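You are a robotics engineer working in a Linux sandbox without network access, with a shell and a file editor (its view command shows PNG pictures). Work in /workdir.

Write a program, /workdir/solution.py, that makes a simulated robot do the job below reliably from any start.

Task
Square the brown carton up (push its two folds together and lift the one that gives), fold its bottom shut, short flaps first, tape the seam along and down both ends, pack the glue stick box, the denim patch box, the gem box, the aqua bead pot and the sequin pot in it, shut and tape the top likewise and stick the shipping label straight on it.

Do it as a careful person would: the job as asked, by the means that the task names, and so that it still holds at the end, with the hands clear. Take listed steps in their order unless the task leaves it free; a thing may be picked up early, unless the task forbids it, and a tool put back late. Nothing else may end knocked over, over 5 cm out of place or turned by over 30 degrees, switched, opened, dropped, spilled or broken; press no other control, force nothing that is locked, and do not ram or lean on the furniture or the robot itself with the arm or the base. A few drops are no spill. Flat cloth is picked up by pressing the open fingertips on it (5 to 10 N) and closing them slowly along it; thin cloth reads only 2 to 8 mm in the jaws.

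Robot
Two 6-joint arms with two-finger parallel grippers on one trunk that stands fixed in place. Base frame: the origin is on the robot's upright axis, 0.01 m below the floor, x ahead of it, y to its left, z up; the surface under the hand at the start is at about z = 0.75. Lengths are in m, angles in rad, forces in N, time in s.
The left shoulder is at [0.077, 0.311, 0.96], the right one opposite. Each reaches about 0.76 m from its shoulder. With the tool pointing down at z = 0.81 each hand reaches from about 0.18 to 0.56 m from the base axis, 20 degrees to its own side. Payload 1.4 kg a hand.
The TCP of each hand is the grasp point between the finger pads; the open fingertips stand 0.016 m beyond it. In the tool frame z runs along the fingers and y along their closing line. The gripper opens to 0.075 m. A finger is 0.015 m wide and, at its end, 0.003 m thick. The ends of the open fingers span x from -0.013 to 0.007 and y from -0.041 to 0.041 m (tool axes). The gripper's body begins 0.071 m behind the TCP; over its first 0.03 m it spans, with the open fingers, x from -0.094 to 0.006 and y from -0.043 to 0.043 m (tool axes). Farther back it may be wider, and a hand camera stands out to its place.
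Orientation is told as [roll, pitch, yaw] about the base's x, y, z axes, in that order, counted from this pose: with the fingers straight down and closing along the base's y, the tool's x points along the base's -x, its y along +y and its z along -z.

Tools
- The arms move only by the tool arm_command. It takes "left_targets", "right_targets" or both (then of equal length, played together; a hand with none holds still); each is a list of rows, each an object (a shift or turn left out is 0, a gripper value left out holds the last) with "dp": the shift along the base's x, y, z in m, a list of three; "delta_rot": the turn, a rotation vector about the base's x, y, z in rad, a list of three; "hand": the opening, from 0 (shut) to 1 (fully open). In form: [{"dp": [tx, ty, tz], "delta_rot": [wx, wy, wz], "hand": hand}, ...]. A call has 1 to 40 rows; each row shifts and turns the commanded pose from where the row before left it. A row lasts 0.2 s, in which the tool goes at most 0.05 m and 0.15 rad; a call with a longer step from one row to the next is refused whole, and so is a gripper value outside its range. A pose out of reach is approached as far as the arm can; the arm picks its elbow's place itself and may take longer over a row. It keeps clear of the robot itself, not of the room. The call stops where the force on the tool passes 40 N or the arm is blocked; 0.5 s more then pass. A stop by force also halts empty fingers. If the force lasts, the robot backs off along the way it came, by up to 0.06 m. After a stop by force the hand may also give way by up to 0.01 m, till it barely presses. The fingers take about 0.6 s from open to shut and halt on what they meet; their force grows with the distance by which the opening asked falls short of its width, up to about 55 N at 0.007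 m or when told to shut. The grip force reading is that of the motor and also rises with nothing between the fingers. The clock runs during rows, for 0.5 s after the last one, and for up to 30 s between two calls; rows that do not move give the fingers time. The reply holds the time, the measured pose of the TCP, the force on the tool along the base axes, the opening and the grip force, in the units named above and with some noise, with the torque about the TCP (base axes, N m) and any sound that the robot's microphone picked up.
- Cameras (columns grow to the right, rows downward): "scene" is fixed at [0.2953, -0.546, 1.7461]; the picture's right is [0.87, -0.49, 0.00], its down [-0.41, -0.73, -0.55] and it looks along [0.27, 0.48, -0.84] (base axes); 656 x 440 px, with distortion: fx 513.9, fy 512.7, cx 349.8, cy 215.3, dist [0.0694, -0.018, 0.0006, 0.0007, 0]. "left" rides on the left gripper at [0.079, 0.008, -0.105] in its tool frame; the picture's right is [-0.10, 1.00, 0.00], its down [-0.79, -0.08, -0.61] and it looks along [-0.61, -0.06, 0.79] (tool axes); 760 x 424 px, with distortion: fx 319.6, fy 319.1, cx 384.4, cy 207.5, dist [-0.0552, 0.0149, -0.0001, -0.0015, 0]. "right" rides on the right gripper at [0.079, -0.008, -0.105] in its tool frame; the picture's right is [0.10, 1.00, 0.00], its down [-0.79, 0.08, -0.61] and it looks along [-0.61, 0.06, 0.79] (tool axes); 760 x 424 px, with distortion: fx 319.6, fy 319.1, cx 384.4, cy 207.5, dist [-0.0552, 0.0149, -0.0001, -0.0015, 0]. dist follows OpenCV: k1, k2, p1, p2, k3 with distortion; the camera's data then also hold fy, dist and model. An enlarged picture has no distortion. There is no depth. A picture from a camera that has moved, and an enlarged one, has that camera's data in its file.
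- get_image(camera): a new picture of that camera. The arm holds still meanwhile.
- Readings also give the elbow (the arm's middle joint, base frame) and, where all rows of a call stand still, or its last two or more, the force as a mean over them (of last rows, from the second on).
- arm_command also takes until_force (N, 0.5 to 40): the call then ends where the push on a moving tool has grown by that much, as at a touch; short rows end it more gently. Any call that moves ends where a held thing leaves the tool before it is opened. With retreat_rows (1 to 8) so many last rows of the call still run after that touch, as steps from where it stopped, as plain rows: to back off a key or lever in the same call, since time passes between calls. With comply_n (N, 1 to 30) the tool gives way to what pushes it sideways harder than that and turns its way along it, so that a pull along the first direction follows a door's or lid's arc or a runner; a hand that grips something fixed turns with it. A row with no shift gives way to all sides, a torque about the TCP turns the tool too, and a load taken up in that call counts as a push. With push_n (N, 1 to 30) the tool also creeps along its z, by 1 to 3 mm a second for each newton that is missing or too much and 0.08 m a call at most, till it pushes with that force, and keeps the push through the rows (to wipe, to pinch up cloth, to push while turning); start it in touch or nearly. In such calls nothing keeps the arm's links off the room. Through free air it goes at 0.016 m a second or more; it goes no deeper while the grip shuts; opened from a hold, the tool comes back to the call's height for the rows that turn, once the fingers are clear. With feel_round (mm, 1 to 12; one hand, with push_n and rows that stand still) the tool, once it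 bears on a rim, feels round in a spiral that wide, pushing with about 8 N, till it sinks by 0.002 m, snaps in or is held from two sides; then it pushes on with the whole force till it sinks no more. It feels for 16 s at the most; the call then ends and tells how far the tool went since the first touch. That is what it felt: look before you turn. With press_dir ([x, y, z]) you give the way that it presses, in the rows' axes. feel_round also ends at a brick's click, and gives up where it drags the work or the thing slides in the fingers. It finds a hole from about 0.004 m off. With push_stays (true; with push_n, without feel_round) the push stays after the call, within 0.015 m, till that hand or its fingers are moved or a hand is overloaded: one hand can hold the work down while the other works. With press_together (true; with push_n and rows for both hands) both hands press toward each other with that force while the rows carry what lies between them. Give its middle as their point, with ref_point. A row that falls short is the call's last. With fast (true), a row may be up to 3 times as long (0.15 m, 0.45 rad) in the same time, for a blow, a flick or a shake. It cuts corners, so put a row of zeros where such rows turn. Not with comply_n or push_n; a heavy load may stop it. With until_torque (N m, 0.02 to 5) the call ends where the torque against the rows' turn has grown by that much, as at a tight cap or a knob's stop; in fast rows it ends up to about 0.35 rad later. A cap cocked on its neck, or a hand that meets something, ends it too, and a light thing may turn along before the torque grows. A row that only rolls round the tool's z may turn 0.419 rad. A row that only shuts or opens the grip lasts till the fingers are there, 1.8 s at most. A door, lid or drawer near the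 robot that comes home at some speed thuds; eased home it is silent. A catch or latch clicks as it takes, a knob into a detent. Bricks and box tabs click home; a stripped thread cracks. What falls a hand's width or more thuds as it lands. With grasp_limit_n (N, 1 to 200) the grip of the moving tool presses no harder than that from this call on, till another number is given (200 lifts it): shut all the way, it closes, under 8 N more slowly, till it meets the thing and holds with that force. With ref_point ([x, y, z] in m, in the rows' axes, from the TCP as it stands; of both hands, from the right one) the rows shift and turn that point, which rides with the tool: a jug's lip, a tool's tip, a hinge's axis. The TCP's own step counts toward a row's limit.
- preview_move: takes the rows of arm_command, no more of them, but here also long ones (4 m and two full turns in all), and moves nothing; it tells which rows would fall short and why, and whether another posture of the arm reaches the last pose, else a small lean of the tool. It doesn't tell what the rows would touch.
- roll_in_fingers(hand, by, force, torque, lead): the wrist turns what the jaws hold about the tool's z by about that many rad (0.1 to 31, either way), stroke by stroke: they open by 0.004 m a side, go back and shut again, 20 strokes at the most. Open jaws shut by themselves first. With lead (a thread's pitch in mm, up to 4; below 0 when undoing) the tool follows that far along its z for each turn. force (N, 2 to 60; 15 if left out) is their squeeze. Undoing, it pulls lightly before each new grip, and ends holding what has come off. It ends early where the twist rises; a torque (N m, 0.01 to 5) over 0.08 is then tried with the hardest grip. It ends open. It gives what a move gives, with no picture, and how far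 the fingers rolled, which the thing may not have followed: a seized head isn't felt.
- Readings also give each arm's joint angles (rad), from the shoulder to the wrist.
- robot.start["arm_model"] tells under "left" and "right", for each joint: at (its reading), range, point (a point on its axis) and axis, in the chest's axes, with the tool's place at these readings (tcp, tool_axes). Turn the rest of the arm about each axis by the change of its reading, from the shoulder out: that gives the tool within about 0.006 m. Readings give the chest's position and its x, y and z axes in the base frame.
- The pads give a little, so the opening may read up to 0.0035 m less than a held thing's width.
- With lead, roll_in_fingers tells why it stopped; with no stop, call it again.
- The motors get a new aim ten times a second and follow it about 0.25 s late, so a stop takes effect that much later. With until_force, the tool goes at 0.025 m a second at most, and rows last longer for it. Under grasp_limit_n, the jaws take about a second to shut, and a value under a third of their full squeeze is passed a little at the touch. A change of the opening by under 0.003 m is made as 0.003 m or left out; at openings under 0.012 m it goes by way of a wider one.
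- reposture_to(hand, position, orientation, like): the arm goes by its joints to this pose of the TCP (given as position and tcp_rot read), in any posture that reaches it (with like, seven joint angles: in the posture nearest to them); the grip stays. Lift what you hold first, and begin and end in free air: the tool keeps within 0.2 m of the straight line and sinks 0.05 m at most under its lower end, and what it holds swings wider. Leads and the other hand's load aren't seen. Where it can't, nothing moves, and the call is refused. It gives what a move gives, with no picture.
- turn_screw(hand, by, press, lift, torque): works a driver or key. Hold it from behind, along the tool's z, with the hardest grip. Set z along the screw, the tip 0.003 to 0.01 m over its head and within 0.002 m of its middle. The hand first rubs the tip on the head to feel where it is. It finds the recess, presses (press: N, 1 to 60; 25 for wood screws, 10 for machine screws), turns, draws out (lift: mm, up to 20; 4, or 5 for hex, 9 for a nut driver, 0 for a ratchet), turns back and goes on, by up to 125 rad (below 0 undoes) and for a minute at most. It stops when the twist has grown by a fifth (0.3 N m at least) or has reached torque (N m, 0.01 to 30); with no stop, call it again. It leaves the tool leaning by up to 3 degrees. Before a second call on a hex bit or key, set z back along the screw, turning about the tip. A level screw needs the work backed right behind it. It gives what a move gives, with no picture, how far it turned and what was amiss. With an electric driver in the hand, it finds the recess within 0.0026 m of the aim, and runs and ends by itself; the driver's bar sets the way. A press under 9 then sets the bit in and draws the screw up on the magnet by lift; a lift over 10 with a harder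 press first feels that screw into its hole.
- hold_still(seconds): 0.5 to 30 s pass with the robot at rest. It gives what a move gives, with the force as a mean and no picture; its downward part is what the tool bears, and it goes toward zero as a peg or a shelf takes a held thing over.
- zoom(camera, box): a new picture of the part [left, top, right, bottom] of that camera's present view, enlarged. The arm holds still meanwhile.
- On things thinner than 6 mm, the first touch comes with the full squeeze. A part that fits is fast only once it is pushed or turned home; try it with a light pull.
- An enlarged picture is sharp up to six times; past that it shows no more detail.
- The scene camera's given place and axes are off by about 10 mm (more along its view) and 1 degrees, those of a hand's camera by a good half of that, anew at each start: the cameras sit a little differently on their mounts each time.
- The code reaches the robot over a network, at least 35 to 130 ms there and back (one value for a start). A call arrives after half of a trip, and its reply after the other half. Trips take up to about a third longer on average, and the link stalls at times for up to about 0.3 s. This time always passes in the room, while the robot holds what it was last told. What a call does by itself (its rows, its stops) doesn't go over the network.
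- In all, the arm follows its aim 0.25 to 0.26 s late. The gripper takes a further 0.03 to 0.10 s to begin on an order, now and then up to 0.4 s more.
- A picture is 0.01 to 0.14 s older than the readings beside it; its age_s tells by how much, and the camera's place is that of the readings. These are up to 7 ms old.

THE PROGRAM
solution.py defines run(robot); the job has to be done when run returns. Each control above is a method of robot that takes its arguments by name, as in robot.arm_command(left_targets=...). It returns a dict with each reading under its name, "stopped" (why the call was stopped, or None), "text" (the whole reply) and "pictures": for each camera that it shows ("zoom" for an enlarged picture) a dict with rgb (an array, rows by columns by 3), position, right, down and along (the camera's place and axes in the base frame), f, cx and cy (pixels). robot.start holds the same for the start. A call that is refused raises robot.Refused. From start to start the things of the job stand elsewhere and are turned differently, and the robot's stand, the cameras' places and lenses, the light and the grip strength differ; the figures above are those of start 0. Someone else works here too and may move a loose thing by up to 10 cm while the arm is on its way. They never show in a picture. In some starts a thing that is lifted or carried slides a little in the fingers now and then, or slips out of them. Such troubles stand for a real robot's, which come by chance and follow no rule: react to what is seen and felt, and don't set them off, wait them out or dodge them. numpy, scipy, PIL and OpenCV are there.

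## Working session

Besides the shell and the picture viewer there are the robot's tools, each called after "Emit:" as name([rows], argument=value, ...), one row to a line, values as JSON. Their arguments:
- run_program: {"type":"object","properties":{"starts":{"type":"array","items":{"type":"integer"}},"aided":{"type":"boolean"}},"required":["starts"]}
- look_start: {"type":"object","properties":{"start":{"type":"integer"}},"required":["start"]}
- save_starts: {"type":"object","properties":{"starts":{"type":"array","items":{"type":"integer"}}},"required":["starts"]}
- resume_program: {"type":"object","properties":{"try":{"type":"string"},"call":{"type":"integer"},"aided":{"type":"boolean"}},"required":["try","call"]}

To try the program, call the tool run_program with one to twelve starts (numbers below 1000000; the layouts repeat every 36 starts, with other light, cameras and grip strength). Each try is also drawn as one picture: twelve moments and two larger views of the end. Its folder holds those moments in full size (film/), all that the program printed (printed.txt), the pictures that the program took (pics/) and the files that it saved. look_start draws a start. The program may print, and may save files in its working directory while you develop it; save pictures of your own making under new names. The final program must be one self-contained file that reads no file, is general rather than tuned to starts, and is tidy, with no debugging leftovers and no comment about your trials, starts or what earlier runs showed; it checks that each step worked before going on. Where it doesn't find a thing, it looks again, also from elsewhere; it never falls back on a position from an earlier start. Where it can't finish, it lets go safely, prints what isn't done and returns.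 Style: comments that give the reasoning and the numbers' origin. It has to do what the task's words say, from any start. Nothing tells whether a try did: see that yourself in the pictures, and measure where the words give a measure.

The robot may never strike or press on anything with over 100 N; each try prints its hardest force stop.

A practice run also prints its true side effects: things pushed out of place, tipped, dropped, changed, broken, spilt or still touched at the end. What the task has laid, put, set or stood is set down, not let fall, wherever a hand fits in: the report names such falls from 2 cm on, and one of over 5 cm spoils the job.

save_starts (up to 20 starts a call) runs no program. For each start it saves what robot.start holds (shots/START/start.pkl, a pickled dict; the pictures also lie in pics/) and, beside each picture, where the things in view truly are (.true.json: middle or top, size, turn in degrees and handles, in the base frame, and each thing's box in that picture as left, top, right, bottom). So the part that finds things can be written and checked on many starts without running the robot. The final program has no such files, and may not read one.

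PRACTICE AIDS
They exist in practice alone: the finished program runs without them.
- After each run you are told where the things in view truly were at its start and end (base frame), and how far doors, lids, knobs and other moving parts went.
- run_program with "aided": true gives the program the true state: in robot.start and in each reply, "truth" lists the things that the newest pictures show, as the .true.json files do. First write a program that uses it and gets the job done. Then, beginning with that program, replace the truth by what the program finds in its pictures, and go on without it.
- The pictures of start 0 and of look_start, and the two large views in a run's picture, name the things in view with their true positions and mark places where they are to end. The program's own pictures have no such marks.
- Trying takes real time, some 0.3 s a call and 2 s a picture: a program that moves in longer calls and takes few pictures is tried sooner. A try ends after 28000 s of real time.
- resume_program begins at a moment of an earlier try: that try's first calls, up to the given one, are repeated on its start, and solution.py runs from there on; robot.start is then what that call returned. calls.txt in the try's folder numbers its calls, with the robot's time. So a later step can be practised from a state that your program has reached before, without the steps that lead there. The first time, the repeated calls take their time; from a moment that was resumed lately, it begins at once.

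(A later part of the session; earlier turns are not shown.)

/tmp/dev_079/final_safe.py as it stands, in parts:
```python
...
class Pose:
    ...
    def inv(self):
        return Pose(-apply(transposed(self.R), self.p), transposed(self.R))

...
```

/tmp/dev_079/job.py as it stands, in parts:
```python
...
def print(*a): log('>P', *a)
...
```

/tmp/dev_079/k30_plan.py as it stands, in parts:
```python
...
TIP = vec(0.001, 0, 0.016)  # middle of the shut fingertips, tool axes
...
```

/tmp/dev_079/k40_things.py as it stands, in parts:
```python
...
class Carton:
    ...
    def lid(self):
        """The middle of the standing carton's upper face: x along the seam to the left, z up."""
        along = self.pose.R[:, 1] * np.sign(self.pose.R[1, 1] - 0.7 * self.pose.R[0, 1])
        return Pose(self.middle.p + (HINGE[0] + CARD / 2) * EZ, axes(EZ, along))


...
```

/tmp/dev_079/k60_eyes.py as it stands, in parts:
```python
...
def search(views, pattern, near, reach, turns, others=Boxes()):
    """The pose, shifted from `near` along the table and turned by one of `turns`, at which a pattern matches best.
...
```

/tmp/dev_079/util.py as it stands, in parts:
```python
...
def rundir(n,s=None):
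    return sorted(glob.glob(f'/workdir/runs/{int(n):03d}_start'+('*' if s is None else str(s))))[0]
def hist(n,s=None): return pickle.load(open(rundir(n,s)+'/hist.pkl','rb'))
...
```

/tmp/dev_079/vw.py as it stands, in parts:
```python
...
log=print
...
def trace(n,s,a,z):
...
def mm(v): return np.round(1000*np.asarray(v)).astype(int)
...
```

View /workdir/dev/m.png

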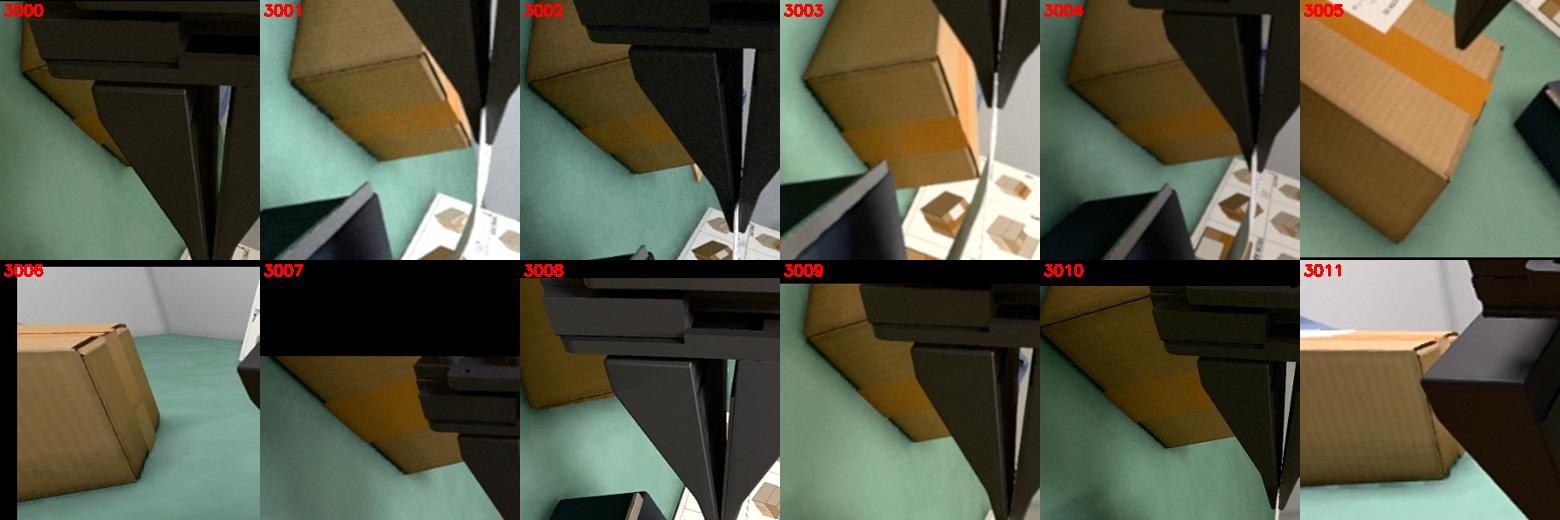

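```bash
cd /workdir && cat dev/Q dev/X; ls -d runs/080_* runs/079_*; grep -l "force on the tool" runs/0[67][0-9]_*/printed.txt runs/08*/printed.txt | while read f; do echo $f $(grep -h "force on the tool" $f | cut -c1-110); done
```

```text
#!/bin/bash
W=${W:-230} /workdir/dev/P "$@" | grep -v repo | sed -E 's/ r\[[-0-9 ]*\]//g; s/ w\.0//g; s/ W=[0-9.]*$//; s/\| seen.*//'
#!/bin/bash
# X run start step [step2]: the '>' lines of a step
f=/workdir/runs/$(printf %03d $1)_start$2/log.txt
awk -v a=$3 -v z=${4:-$3} '/^> STEP/{on=($3>=a&&$3<=z)} on' $f | grep -E "${G:-^>}" | sed -E 's/  +/ /g; s/\[ /[/g; s/\| seen.*[0-9] (BAD)?/\1/; s/0\./\./g' | cut -c1-${W:-150}
runs/079_start1008
runs/079_start1012
runs/079_start1016
runs/079_start1018
runs/079_start1019
runs/079_start1021
runs/079_start1022
runs/079_start1023
runs/079_start1024
runs/079_start1025
runs/079_start1027
runs/079_start1065
runs/080_start1018
runs/080_start1019
runs/080_start1021
runs/080_start1023
runs/080_start217
runs/080_start220
runs/080_start225
runs/080_start227
runs/080_start231
runs/080_start237
runs/080_start239
runs/080_start242
runs/082_start3005/printed.txt While sticking the label on: a move was cut short (stopped in row 4 (left hand): the force on the tool passed
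```

```bash
cd /workdir && cat dev/vw.py | head -70
```

```text
exec(open('/workdir/dev/off.py').read())
import time
_src=open('/workdir/dev/devlib.py').read()
exec(_src[_src.index('def true_flat'):_src.index('OFFSETS =')]); exec(_src[_src.index('def plain'):_src.index('class DevBench')])
log=print
class TR:
    def __init__(s,truth,table): s.truth=truth; s.seen=set(truth); s.table=table
def bench_at(n,s,call=None):
    S=pickle.load(open(rundir(n,s)+'/states.pkl','rb')); b=bench0(); vars(b).update(unplain(S[max(k for k in S if call is None or k<=call)])); return b
def run_views(n,s,sel=None):
    d=rundir(n,s); L=pickle.load(open(d+'/views.pkl','rb')); H=hist(n,s); b=bench_at(n,s)
    shots=[h for h in H if h['call'] in('get_image','zoom')]
    fs=sorted(glob.glob(d+'/pics/*.png'),key=lambda f:int(os.path.basename(f).split('_')[0]))[-len(shots):]
    F={h['n']:(f,h) for h,f in zip(shots,fs)}; V=[]
    off=H[-1]['offset']; ROOT_SHIFT.update(H[-1].get('root',{}))
    if int(n)==59:
        E,b.features=pickle.load(open(f'/workdir/dev/cal/cal{s}.pkl','rb')); off={}
        for k,x in zip(SIDES,E): off[k],b.mount_errors[k],ROOT_SHIFT[k]=x[:6],nudge(x[6:12]),x[12:]
    run_views.bench=b
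    for e in L:
        if sel and not sel(e): continue
        f,h=F[e['n']]; k=e['side']
        v=View(loadpic(f),k,{m:q+off[m]-h['offset'][m] for m,q in((k,e['q']),(OTHER[k],e['other']))},e['opening'],b.mounts[k]@b.mount_errors[k]); v.e=e; v.file=f; V.append(v)
    return V
def survey_truth(V):
    T={}
    for v in V: T.update(v.e['truth'])
    z=np.mean([T[k]['foot_top_z'][0] for k in ('order board','label feeder') if k in T]+[T['gem box']['centre'][2]-0.021,T['shipping label']['centre'][2]-0.0753,T['brown carton back wall']['centre'][2]-0.0115])
    r=TR(T,z); return z,true_carton(r),{k:true_place(r,k) for k in (GUN,FEEDER,BOARD,*ITEMS)}
def draw(v,boxes,col=(255,0,255),im=None,k=1):
    im=v.rgb.copy() if im is None else im
    for c in v.project(boxes.corners()):
        for i in range(8):
            for j in (1,2,4):
                if not i&j and np.abs(c[[i,i|j]]).max()<5000: cv2.line(im,*[tuple(np.int32(((c[m]+.5)*k-.5)*16)) for m in (i,i|j)],col,1,cv2.LINE_AA,4)
    return im
def ortho(V,frame,x,y,res,pick='median'):
    P=frame@vec(np.arange(*x,res)[::-1,None],np.arange(*y,res)[None,::-1],0); out=[]
    for v in V:
        px=v.project(P).astype(np.float32); im=cv2.remap(v.rgb,px,None,cv2.INTER_LINEAR).astype(np.float32)
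        u,w=px[...,0],px[...,1]; ok=(u>1)&(u<758)&(w>1)&(w<400)&(w<165+1.5*np.abs(u-385))&(unit(v.pose.p-P)@frame.R[:,2]>0.6); im[~ok]=np.nan; out.append(im)
    import warnings; warnings.simplefilter('ignore')
    return np.nan_to_num(np.nanmedian(out,0)).astype(np.uint8)
def colour_views(V,gain=None,z=0.74):
    gain=gain or {k:white_balance([v for v in V if v.side==k][:14],z) for k in SIDES}
    for v in V: name_colours(v,gain[v.side])
    return gain
def draw_parts(v,parts,im=None,k=1,col=(255,0,255)):
    im=cv2.resize(v.rgb,None,fx=k,fy=k) if im is None else im
    for p in outline(v,parts)[3]: cv2.circle(im,tuple(np.int32(((p+.5)*k-.5)*16)),14,col,-1,cv2.LINE_AA,4)
    return im
PAL={HIDDEN:(0,0,0),MIXED:(0,255,255),DARK:(70,70,70),WHITE:(255,255,255),TABLETOP:(120,170,140),GREEN:(0,200,0),BROWN:(160,110,60),ORANGE:(255,130,0),YELLOW:(255,255,0),RED:(255,0,0),PINK:(255,120,200),PURPLE:(140,0,200),BLUE:(0,60,255)}
def painted(v):
    im=np.zeros_like(v.rgb)
    for k,c in PAL.items(): im[v.colours==k]=c
    return im
def crop(im,px,w=120,h=90,k=2):
    u,t=np.int32(px); u=np.clip(u,w//2,im.shape[1]-w//2); t=np.clip(t,h//2,im.shape[0]-h//2)
    return cv2.resize(im[t-h//2:t+h//2,u-w//2:u+w//2],None,fx=k,fy=k,interpolation=cv2.INTER_NEAREST)
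def trace(n,s,a,z):
    "yields call number, true carton (in my frame), true-ish hand poses"
    H=hist(n,s); b=bench_at(n,s,a); c=b.carton.changed(b.carton.pose.shifted(-b.off))
    for h in H:
        if not a<=h['n']<=z or 'left_position' not in h: continue
        JOINT_ZERO.update(h['offset']); ROOT_SHIFT.update(h['root'])
        A=object.__new__(Arms); A.reply=h; A.sent={k:Pose(*v) for k,v in h['sent'].items()}
        T={t['name']:t for t in h.get('truth') or []}
        if sum(k.startswith('brown carton') for k in T)>=4: c=true_carton(TR(T,b.table),c)
        yield h,c.changed(c.pose.shifted(b.off)),{k:A.pose(k) for k in SIDES}
def mm(v): return np.round(1000*np.asarray(v)).astype(int)
```

```bash
cd /workdir && grep -l "force on the tool" runs/0[67][0-9]_*/log.txt runs/08*/log.txt | while read f; do echo $f $(grep -h "force on the tool" $f | grep While | cut -c1-90); done | tail -12; dev/X 80 239 11 | head -20; n=$(grep -n "force on the tool" runs/080_start239/log.txt | head -1 | cut -d: -f1); sed -n "$((n-12)),$((n+1))p" runs/080_start239/log.txt | cut -c1-260
```

```text
runs/064_start28/log.txt
runs/065_start0/log.txt
runs/065_start12/log.txt
runs/065_start16/log.txt
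runs/066_start7/log.txt >P While putting the tape gun back: a move was cut short (stopped in row 1 (right hand): t
runs/067_start0/log.txt >P While folding the long top flaps: a move was cut short (stopped in row 5 (right hand): >P While folding the long top flaps: a move was cut short (stopped in row 6 (right hand):
runs/067_start1/log.txt >P While putting the tape gun back: a move was cut short (stopped in row 1 (right hand): t
runs/067_start14/log.txt >P While squaring the carton up: a move was cut short (stopped in row 2 (left hand): the f >P While squaring the carton up: a move was cut short (stopped in row 2 (left hand): the f
runs/067_start7/log.txt >P While squaring the carton up: a move was cut short (stopped in row 2 (right hand): the >P While squaring the carton up: a move was cut short (stopped in row 2 (left hand): the f
runs/078_start1023/log.txt
runs/078_start131/log.txt >P While sticking the label on: a move was cut short (stopped in row 2 (left hand): the fo
runs/080_start239/log.txt >P While sticking the label on: a move was cut short (stopped in row 2 (left hand): the fo
> STEP 11 #1058 t=2234
> #1063 C (.457,-.042,55) up1 c89 90,90,90,90 90,90,90,90 | moved d[-2 0 0] r0 c0 f-0@4 
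>P While sticking the label on: a move was cut short (stopped in row 2 (left hand): the force on the tool passed its limit at 40 N (the readings are f
> #1124 C (.456,-.040,55) up1 c89 90,90,90,90 90,90,90,90 | moved d[-2 2 0] r0 c0 f-0@4 
> #1129 C (.456,-.040,55) up1 c89 90,90,90,90 90,90,90,90 | moved d[-1 1 0] r0 c0 f-0@4 
> #1162 C (.456,-.040,55) up1 c89 90,90,90,90 90,90,90,90 | moved d[-2 1 0] r1 c1 f-0@3 
#1096 arm_ t=2298.9 | R[0.419 0.006 0.913] e[1 3 0] r[1 0 0] F[-1  1  4] w0.3
#1097 arm_ t=2300.0 | R[0.418 0.005 0.914] e[0 2 0] r[0 0 0] F[0 2 3] w0.3
#1098 arm_ t=2301.1 | R[0.418 0.005 0.913] e[0 2 0] r[0 0 0] F[0 2 2] w0.3
#1099 arm_ t=2304.6 | R[0.397 0.015 0.858] e[ 2 -4  8] r[ 2 -1 -2] F[-1 -7  9] w0.3 C[0.512, 0.033, 0.798] y-35 t90 bb=90 bt=90 fb=90 ft=90 lb=90 lt=90 W=89.2
#1100 arm_ t=2308.8 | L[0.27  0.46  1.018] e[ 0  0 -2] r[0 0 0] F[5 2 4] w0.0
#1101 arm_ t=2313.1 | L[ 0.487 -0.008  0.897] e[ 1  0 -3] r[0 0 0] F[-12   8  -1] w0.0 C[0.512, 0.033, 0.798] y-35 t90 bt=90 fb=90 ft=90 lb=90 lt=90 rt=90 W=89.2
#1102 arm_ t=2314.5 | L[ 0.485 -0.006  0.871] e[-1  1 -6] r[1 1 1] F[ 6 -2  2] w0.0
#1103 arm_ t=2316.2 | L[ 0.483 -0.005  0.859] e[-4  2  4] r[1 1 1] F[ 3 -1 14] w0.0
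#1104 arm_ t=2318.1 | L[0.465 0.004 0.873] e[-2 -2 -5] r[0 1 1] F[13 -7  1] w0.0
#1105 arm_ t=2319.8 | L[0.461 0.004 0.861] e[-6 -2  5] r[1 1 0] F[ 3  0 14] w0.0
#1106 arm_ t=2321.6 | L[0.444 0.017 0.874] e[-3 -2 -4] r[0 0 0] F[ 9 -6  0] w0.0
#1107 arm_ t=2323.3 | L[0.439 0.02  0.864] e[-8  0  8] r[1 1 0] F[ 1  0 14] w0.0
#1108 arm_ t=2324.2 | R[0.399 0.014 0.865] e[ 4 -6 11] r[ 3 -3 -4] F[-1  0  0] w11.9  !! stopped in row 2 (left hand): the force on the tool passed its limit at 40 N (the readings are from after the stop); the commanded pose is now the measured one
>P While sticking the label on: a move was cut short (stopped in row 2 (left hand): the force on the tool passed its limit at 40 N (the readings are from after the stop); the commanded pose is now the measured one).
```

```bash
cd /workdir && cat dev/k30_plan.py && python3 - <<'E'
exec(open('/workdir/dev/vw.py').read())
import re
for n,s in [(80,239),(78,131),(80,217),(80,220),(80,225),(80,231),(80,237),(80,242),(80,1018),(80,1019),(80,1021)]:
    H=hist(n,s); st=int(re.search(r'> STEP 11 #(\d+)',open(rundir(n,s)+'/log.txt').read())[1])
    hs=[h for h in H if h['n']>st and 'left_position' in h]
    k=next(i for i in range(1,len(hs)) if hs[i-1]['right_gripper_width']<0.002 and 0.009<hs[i]['right_gripper_width']<0.015)
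    for h,c,P in trace(n,s,hs[k-1]['n'],hs[k]['n']):
        L=c.lid.inv(); print(n,s,h['n'],'L',mm(L@(P[LEFT]@TIP)),np.round((L@P[LEFT]).R[:,2],2),'R',mm(L@(P[RIGHT]@TIP)),np.round((L@P[RIGHT]).R[:,2],2),'FL',h['left_ft_force'],'STOP' if h.get('stopped') else '',h.get('heard') or '')
E
```

```text
# ----------------------------------------------------------------------------
# Keeping clear: the arms as balls, everything else as boxes
# ----------------------------------------------------------------------------
TIP = vec(0.001, 0, 0.016)  # middle of the shut fingertips, tool axes
# x, y, z and radius in mm, measured in pictures of one hand taken by the other.
FINGER_BALLS = np.array([[1, 1, 12, 4], [0, 2, 0, 6], [-11, 1, -2, 5], [-1, 3, -16, 7], [-24, 2, -16, 6],
                         [-4, 7, -33, 11], [-22, 5, -32, 9], [-41, 4, -34, 9], [-62, 6, -46, 9],
                         [-8, 12, -56, 16], [-44, 12, -56, 16], [-80, 12, -57, 16]]) / 1000
HAND_BALLS = np.array([[-18, 26, -76, 18], [-18, -26, -76, 18], [-70, 26, -76, 18], [-70, -26, -76, 18],
                       [-44, 0, -100, 32], [-44, 0, -132, 32], [-44, 0, -166, 36],
                       [83, 0, -123, 29], [45, 0, -120, 12], [12, 0, -115, 12]]) / 1000
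LINK_BALLS = [np.array([[0, 0, 140, 50], [0, 0, 205, 50], [0, 0, 264, 62]]) / 1000,
              np.array([[-45, 0, 60, 42], [-32, 0, 115, 40], [-19, 0, 170, 40], [-9, 0, 212, 42]]) / 1000,
              np.array([[0, 0, 0, 48], [-35, 0, 38, 32], [-62, 0, 74, 44]]) / 1000]
ELBOW_ROOM = np.array([[-58, 0, 33, 64]]) / 1000  # on top of the forearm, where preview_move wants more room than that
AT_TIP = 6  # so many of the first balls make up the fingertips


class Boxes:
    """Oriented boxes: a stack of poses with their half sizes."""

    def __init__(self, pose=Pose(np.zeros((0, 3))), half=np.zeros((0, 3))):
        self.pose = Pose(np.reshape(pose.p, (-1, 3)), np.reshape(pose.R, (-1, 3, 3)))
        self.half = np.reshape(half, (-1, 3))

    @classmethod
    def spanning(cls, *ranges):
        """From (x0, x1, y0, y1, z0, z1) for each box."""
        ranges = np.reshape(ranges, (-1, 3, 2))
        return cls(Pose(ranges.mean(-1)), np.ptp(ranges, axis=-1) / 2)

    def __add__(self, other):
        pose = Pose(np.vstack([self.pose.p, other.pose.p]), np.vstack([self.pose.R, other.pose.R]))
        return Boxes(pose, np.vstack([self.half, other.half]))

    def __getitem__(self, index):
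        return Boxes(self.pose[index], self.half[index])

    def at(self, pose):
        return Boxes(pose @ self.pose, self.half)

    def distance(self, points):
        flat = np.reshape(points, (-1, 3)).T
        nearest = np.full(flat.shape[1], 1.0)
        for centre, turn, half in zip(self.pose.p, self.pose.R, self.half):
            out = np.abs(turn.T @ flat - (centre @ turn)[:, None]) - half[:, None]
            nearest = np.minimum(nearest, np.sqrt((np.maximum(out, 0) ** 2).sum(0)) + np.minimum(out.max(0), 0))
        return nearest.reshape(np.shape(points)[:-1])

    def hide(self, eye, points):
        """Which points lie behind one of the boxes, taken as thin sheets."""
        near, far = self.pose.inv() @ eye, self.pose.inv() @ points[..., None, :]
        share = near[:, 2:] / (near[:, 2:] - far[..., 2:])
        return ((np.abs(share - 0.5) < 0.5) & (np.abs(near + share * (far - near)) < self.half)).all(-1).any(-1)

    def corners(self):
        return self.pose[:, None] @ (self.half[:, None] * vec(*grid(*[(-1, 1)] * 3)))

    def balls(self, size=0.02):
        """Balls that fill the boxes, for things that a hand carries."""
        found = []
        for pose, half in zip(self.pose, self.half):
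            radius = np.clip(half.min(), 0.005, size)
            inner = np.maximum(half - radius, 0)
            points = vec(*grid(*[np.linspace(-h, h, int(np.ceil(h / size - 0.2)) + 1) for h in inner]))
            found.append(np.c_[pose @ (points - points.mean(0)), np.full(len(points), radius)])
        return np.vstack(found)


HOPELESS = 40.0  # score of a stroke that is out of reach or would collide
NO_BALLS = np.zeros((0, 4))
# The stand, the trunk and the two arms' bases, as preview_move outlines them.
ROBOT_BODY = Boxes.spanning((-0.2, 0.16, -0.42, 0.42, 0.3, 0.85), (-0.2, 0, -0.2, 0.2, 0.85, 1.7),
                            (0.01, 0.11, 0.25, 0.35, 0.85, 1.0), (0.01, 0.11, -0.35, -0.25, 0.85, 1.0))


def arm_balls(side, q, opening, load=NO_BALLS, on_forearm=NO_BALLS):
    """Centres (..., n, 3) and radii of the balls of an arm: fingertips first, then hand, links and load."""
    frames = link_frames(side, q[..., None, :])
    fingers = np.repeat(FINGER_BALLS + (0, opening / 2, 0, 0), 2, 0)
    fingers[1::2, 1] *= -1
    parts = [(frames[3], np.vstack([fingers, HAND_BALLS])), *zip(frames[2::-1], LINK_BALLS[::-1]),
             (frames[1], on_forearm), (frames[3], load)]
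    return (np.concatenate([frame @ balls[:, :3] for frame, balls in parts], -2),
            np.concatenate([balls[:, 3] for _, balls in parts]))


class Arm:
    """An arm with its jaws at an `opening`, carrying the balls `load` and exerting `efforts`. `berth` is added room to the robot itself."""

    def __init__(self, side, opening, load, efforts, berth):
        self.side, self.opening, self.load, self.berth = side, opening, load, berth
        self.efforts = [(force, point) for force, point in efforts if force.any()]

    def true_balls(self, q):
        return arm_balls(self.side, q, self.opening, self.load)

    def sent_balls(self, q):
        """Where its command lies. The robot keeps clear of itself by that, and cuts short the rows that don't."""
        bend = bearing(self.side, q, self.efforts) / JOINT_STIFFNESS if self.efforts else 0
        centres, radii = arm_balls(self.side, q + bend - JOINT_ZERO[self.side], self.opening, on_forearm=ELBOW_ROOM)
        return centres - ROOT_SHIFT[self.side], radii + self.berth

    def at(self, pose):
        q = arm_posture(self.side, pose)[0]
        return self.true_balls(q), self.sent_balls(q)


def gaps_between(balls, fixed_balls):
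    (centres, radii), (others, sizes) = balls, fixed_balls
    squared = dot(centres, centres)[..., None] + dot(others, others) - 2 * centres @ others.T
    return np.sqrt(np.abs(squared)) - radii[:, None] - sizes


class Space:
    """What an `arm` has to keep clear of.

    `avoid` is never to be touched. `work` may be touched by the fingertips and the load, and come the
    closer to the hand the nearer it is to the tips. `other` holds the other arm's balls, if it is near.
    """

    def __init__(self, arm, avoid, work=Boxes(), other=None):
        self.side, self.arm, self.avoid, self.work, self.other = arm.side, arm, avoid, work, other

    def spare(self, q, firmness=1):
        """By how much (m) each posture is clearer than it needs to be. Overlaps with `avoid` count `firmness` times."""
        (centres, radii), sent = self.arm.true_balls(q), self.arm.sent_balls(q)
        own = slice(AT_TIP, len(radii) - len(self.arm.load))
        from_tip = length(centres[..., own, :] - centres[..., :2, :].mean(-2, keepdims=True)) - self.arm.opening / 2
        gaps = (self.avoid + ROBOT_BODY).distance(centres) - radii
        spares = [np.minimum(gaps, firmness * gaps) - 0.012,
                  self.work.distance(centres[..., own, :]) - radii[own] - np.clip(0.15 * (from_tip - 0.06), -0.005, 0.012),
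                  3 * (ROBOT_BODY.distance(sent[0]) - sent[1] - 0.013)]
        if self.other:
            # The robot wants some 0.015 round the links, 0.03 to a finger, and each command leads by 0.006 for friction.
            thinner, thicker = np.sort(np.broadcast_arrays(sent[1][:, None], sent[1]), 0) - self.arm.berth
            wanted = 0.005 + (thicker > HAND_BALLS[:, 3].max()) * np.maximum(0.043 - thinner, 0.025)
            spares += [gaps_between((centres, radii), self.other[0]).min(-1) - 0.016,
                       2 * (gaps_between(sent, self.other[1]) - wanted).min(-1)]
        return np.min([spare.min(-1) for spare in spares], 0)

    def route(self, start, goal):
        """A clear way between two poses as a list of poses."""
        rng = np.random.default_rng(0)
        ends = np.clip(arm_posture(self.side, stacked([start, goal]))[0], JOINT_LOW, JOINT_HIGH)
        firmness = 6  # a finger that goes right through a flap overlaps it by a few millimetres only
        at_ends = np.minimum(self.spare(ends, firmness) - 0.002, 0.006)
        shares = np.linspace(0, 1, 37)[1:, None]
        shares -= 0.09 * np.sin(2 * np.pi * shares)  # closer together near the ends, where there is least room
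        # Each way runs through two postures. The first ones tried are straight on, raised, and drawn in toward the shoulder.
        both = stacked([start, goal])
        up, back = (values[:, None, None] for values in grid((0.03, 0.07, 0.12, 0.2), (0, 0.2, 0.4)))
        tries = np.concatenate([[np.linspace(*ends, 4)[1:3]], arm_posture(self.side, both.shifted(up * EZ + back * (ARM_ROOT[self.side] - both.p) * (1, 1, 0)))[0]])
        for attempt in range(20):
            tries = np.clip(tries, np.minimum(JOINT_LOW + (0.1, 0.1, 0.5, 0.1, 0.1, 0.1), ends.min(0)),
                            np.maximum(JOINT_HIGH - 0.1, ends.max(0)))
            legs = np.diff(np.insert(tries, (0, 2), ends, axis=1), axis=1)
            spans = length(legs * (2, 2, 1.5, 1, 1, 0.4))[:, None] + 1e-9
            q = ends[0] + np.clip((shares * spans.sum(-1, keepdims=True) - spans.cumsum(-1)) / spans + 1, 0, 1) @ legs
            poses = tool_pose(self.side, q)
            away = length(poses.p[..., None, :] - both.p)
            need = np.minimum((at_ends * np.exp(-(away / 0.05) ** 2 * (at_ends < 0)) + 0.15 * away).min(-1), 0.012)
            short = np.maximum(need - self.spare(q, firmness), 0)
            # The rows give poses, not joints, so the way must not need a second posture for any of them.
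            short += 0.05 * (np.abs(arm_posture(self.side, poses)[0] - q).max(-1) > 0.01)
            best = (300 * (short.max(1) + 3 * short.mean(1)) + spans.sum((1, 2))).argsort()[:4]
            if short[best[0]].max() < 0.002 and attempt != 1:
                break
            spread = rng.choice([0.05, 0.15, 0.4], (56, 1, 1))
            noise = rng.normal(size=(56, 2, 6)) * 0.7 + rng.normal(size=(56, 1, 6)) * 0.7
            tries = np.concatenate([tries[best], tries[np.repeat(best, (26, 10, 10, 10))] + spread * noise])
        if short[best[0]].max() > 0.014:
            raise Failed(f"the {self.side} hand has no clear way to {np.round(goal.p, 3)}")
        return list(poses[best[0]][:-1]) + [goal]


def best_stroke(spaces, strokes, cost):
    """Index and score of the best among strokes, a (candidates, steps) stack of TCP poses, with a space per step.

    To its `cost` is added: 0 if it is well within reach and clear, about 1 where it only just is, more beyond.
    """
    bound = np.broadcast_to(cost, len(strokes)).astype(float)
    room = np.full(len(strokes), np.inf)
    for step in range(len(spaces)):
        alive = np.flatnonzero((room > 0) & (bound < HOPELESS))
        room[alive] = np.minimum(room[alive], margin(spaces[0].side, strokes[alive, step]))
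    bound += np.where(room > 0, excess(room, 0.25, -0.16) + excess(room, 0.04, -0.025), HOPELESS)
    order, best = np.argsort(bound), (0, HOPELESS)
    steps = list(range(len(spaces)))
    for first in range(0, len(order), 150):
        batch = order[first:first + 150]
        if bound[batch[0]] >= best[1]:
            break
        score = bound[batch]
        for step in list(steps):
            space = spaces[step]
            spare = space.spare(arm_posture(space.side, strokes[batch, step])[0])
            score = np.maximum(score, bound[batch] + excess(spare, 0.008, -0.012))
            keep = score < best[1]
            batch, score = batch[keep], score[keep]
            if keep.mean() < 0.5:  # the step that rules out most is tried first from now on
                steps.insert(0, steps.pop(steps.index(step)))
            if not len(batch):
                break
        else:
            best = batch[score.argmin()], score.min()
    return best


def tilt(R):
    return np.arccos(np.clip(-R[..., 2, 2], -1, 1))


def overhang(R, toward, up=EZ):
    """By what angle the shut fingers lean out over their tip in a direction. One of their edges slopes by 42 degrees."""
    edges = apply(R[..., None, :, :], [[0, 0.13, -1], [0, -0.13, -1], [-0.9, 0.13, -1], [-0.9, -0.13, -1]])
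    return np.arctan2(dot(edges, toward), dot(edges, up)).max(-1)


# The ways to hold the hand among which a step chooses.
ATTITUDES = down(*grid(np.arange(-165, 181, 15) * DEG, np.arange(-40, 101, 10) * DEG, np.arange(-70, 71, 10) * DEG))
80 239 1107 L [ 46 -38   8] [-0.15 -0.02 -0.99] R [ 71 -23  15] [-0.63 -0.75 -0.17] FL [0.8, -0.4, 13.9]  
80 239 1108 L [ 45 -38   7] [-0.16 -0.01 -0.99] R [ 68 -22  22] [-0.65 -0.75 -0.15] FL [-0.7, 0.2, 3.2] STOP 
78 131 1046 L [ 42 -39   9] [-0.16 -0.01 -0.99] R [ 70 -28  18] [-0.62 -0.76 -0.16] FL [1.4, -0.3, 14.8]  
78 131 1047 L [ 42 -38   6] [-0.16 -0.01 -0.99] R [ 66 -27  26] [-0.65 -0.75 -0.13] FL [0.1, -0.3, 2.5] STOP 
80 217 955 L [44 45  5] [-0.15  0.33 -0.93] R [72 51  6] [-0.91 -0.25 -0.32] FL [2.9, 1.3, 13.5]  
80 217 956 L [44 45  5] [-0.15  0.33 -0.93] R [71 52  8] [-0.92 -0.25 -0.31] FL [1.7, 0.3, 14.7]  
80 220 924 L [42 44  7] [-0.47  0.51 -0.72] R [69 47 10] [-0.94 -0.09 -0.32] FL [-1.9, 2.0, 12.3]  
80 220 925 L [42 44  7] [-0.47  0.51 -0.72] R [71 44 11] [-0.94 -0.1  -0.32] FL [-1.7, 1.7, 12.8]  
80 225 1144 L [-36  42   0] [ 0.04  0.   -1.  ] R [-76  52   8] [ 0.82 -0.5  -0.27] FL [6.4, -3.1, 13.7]  
80 225 1145 L [-36  42   0] [ 0.03 -0.   -1.  ] R [-76  52   8] [ 0.83 -0.5  -0.26] FL [6.0, -3.2, 13.0]  
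80 231 1472 L [ 46 -43   2] [-0.07 -0.13 -0.99] R [ 74 -28  10] [-0.61 -0.77 -0.2 ] FL [1.0, -1.2, 13.7]  
80 231 1473 L [ 46 -42   0] [-0.07 -0.13 -0.99] R [ 70 -28  17] [-0.63 -0.75 -0.18] FL [-0.2, -1.5, 10.6]  
80 237 834 L [ 43 -45   3] [-0.37  0.27 -0.89] R [ 70 -39   7] [-0.92 -0.25 -0.31] FL [-0.6, -0.4, 12.9]  
80 237 835 L [ 43 -45   3] [-0.37  0.27 -0.89] R [ 71 -40   9] [-0.92 -0.25 -0.3 ] FL [0.7, -0.8, 12.6]  
80 242 946 L [ 47 -42   1] [-0.14 -0.   -0.99] R [ 73 -29   9] [-0.68 -0.7  -0.22] FL [1.0, -0.5, 12.2]  
80 242 947 L [ 47 -42   1] [-0.14 -0.01 -0.99] R [ 72 -27  15] [-0.69 -0.69 -0.22] FL [1.1, 0.9, 12.1]  
80 1018 883 L [ 8 48  2] [-0.35  0.09 -0.93] R [35 67  8] [-0.73 -0.64 -0.24] FL [3.1, -1.2, 13.6]  
80 1018 884 L [ 7 48  2] [-0.35  0.09 -0.93] R [34 66 13] [-0.73 -0.64 -0.24] FL [3.1, -1.9, 13.5]  
80 1019 1035 L [49 44  2] [-0.14  0.01 -0.99] R [76 61  8] [-0.6  -0.78 -0.19] FL [2.1, -2.1, 13.2]  
80 1019 1036 L [48 43  1] [-0.14  0.02 -0.99] R [74 62 11] [-0.61 -0.77 -0.19] FL [2.0, -1.2, 13.3]  
80 1021 859 L [12 44  0] [-0.3  -0.08 -0.95] R [40 64  8] [-0.67 -0.71 -0.21] FL [2.2, -0.6, 12.7]  
80 1021 860 L [12 44  0] [-0.3  -0.08 -0.95] R [39 64 10] [-0.68 -0.7  -0.21] FL [3.3, -0.7, 13.1]  
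```

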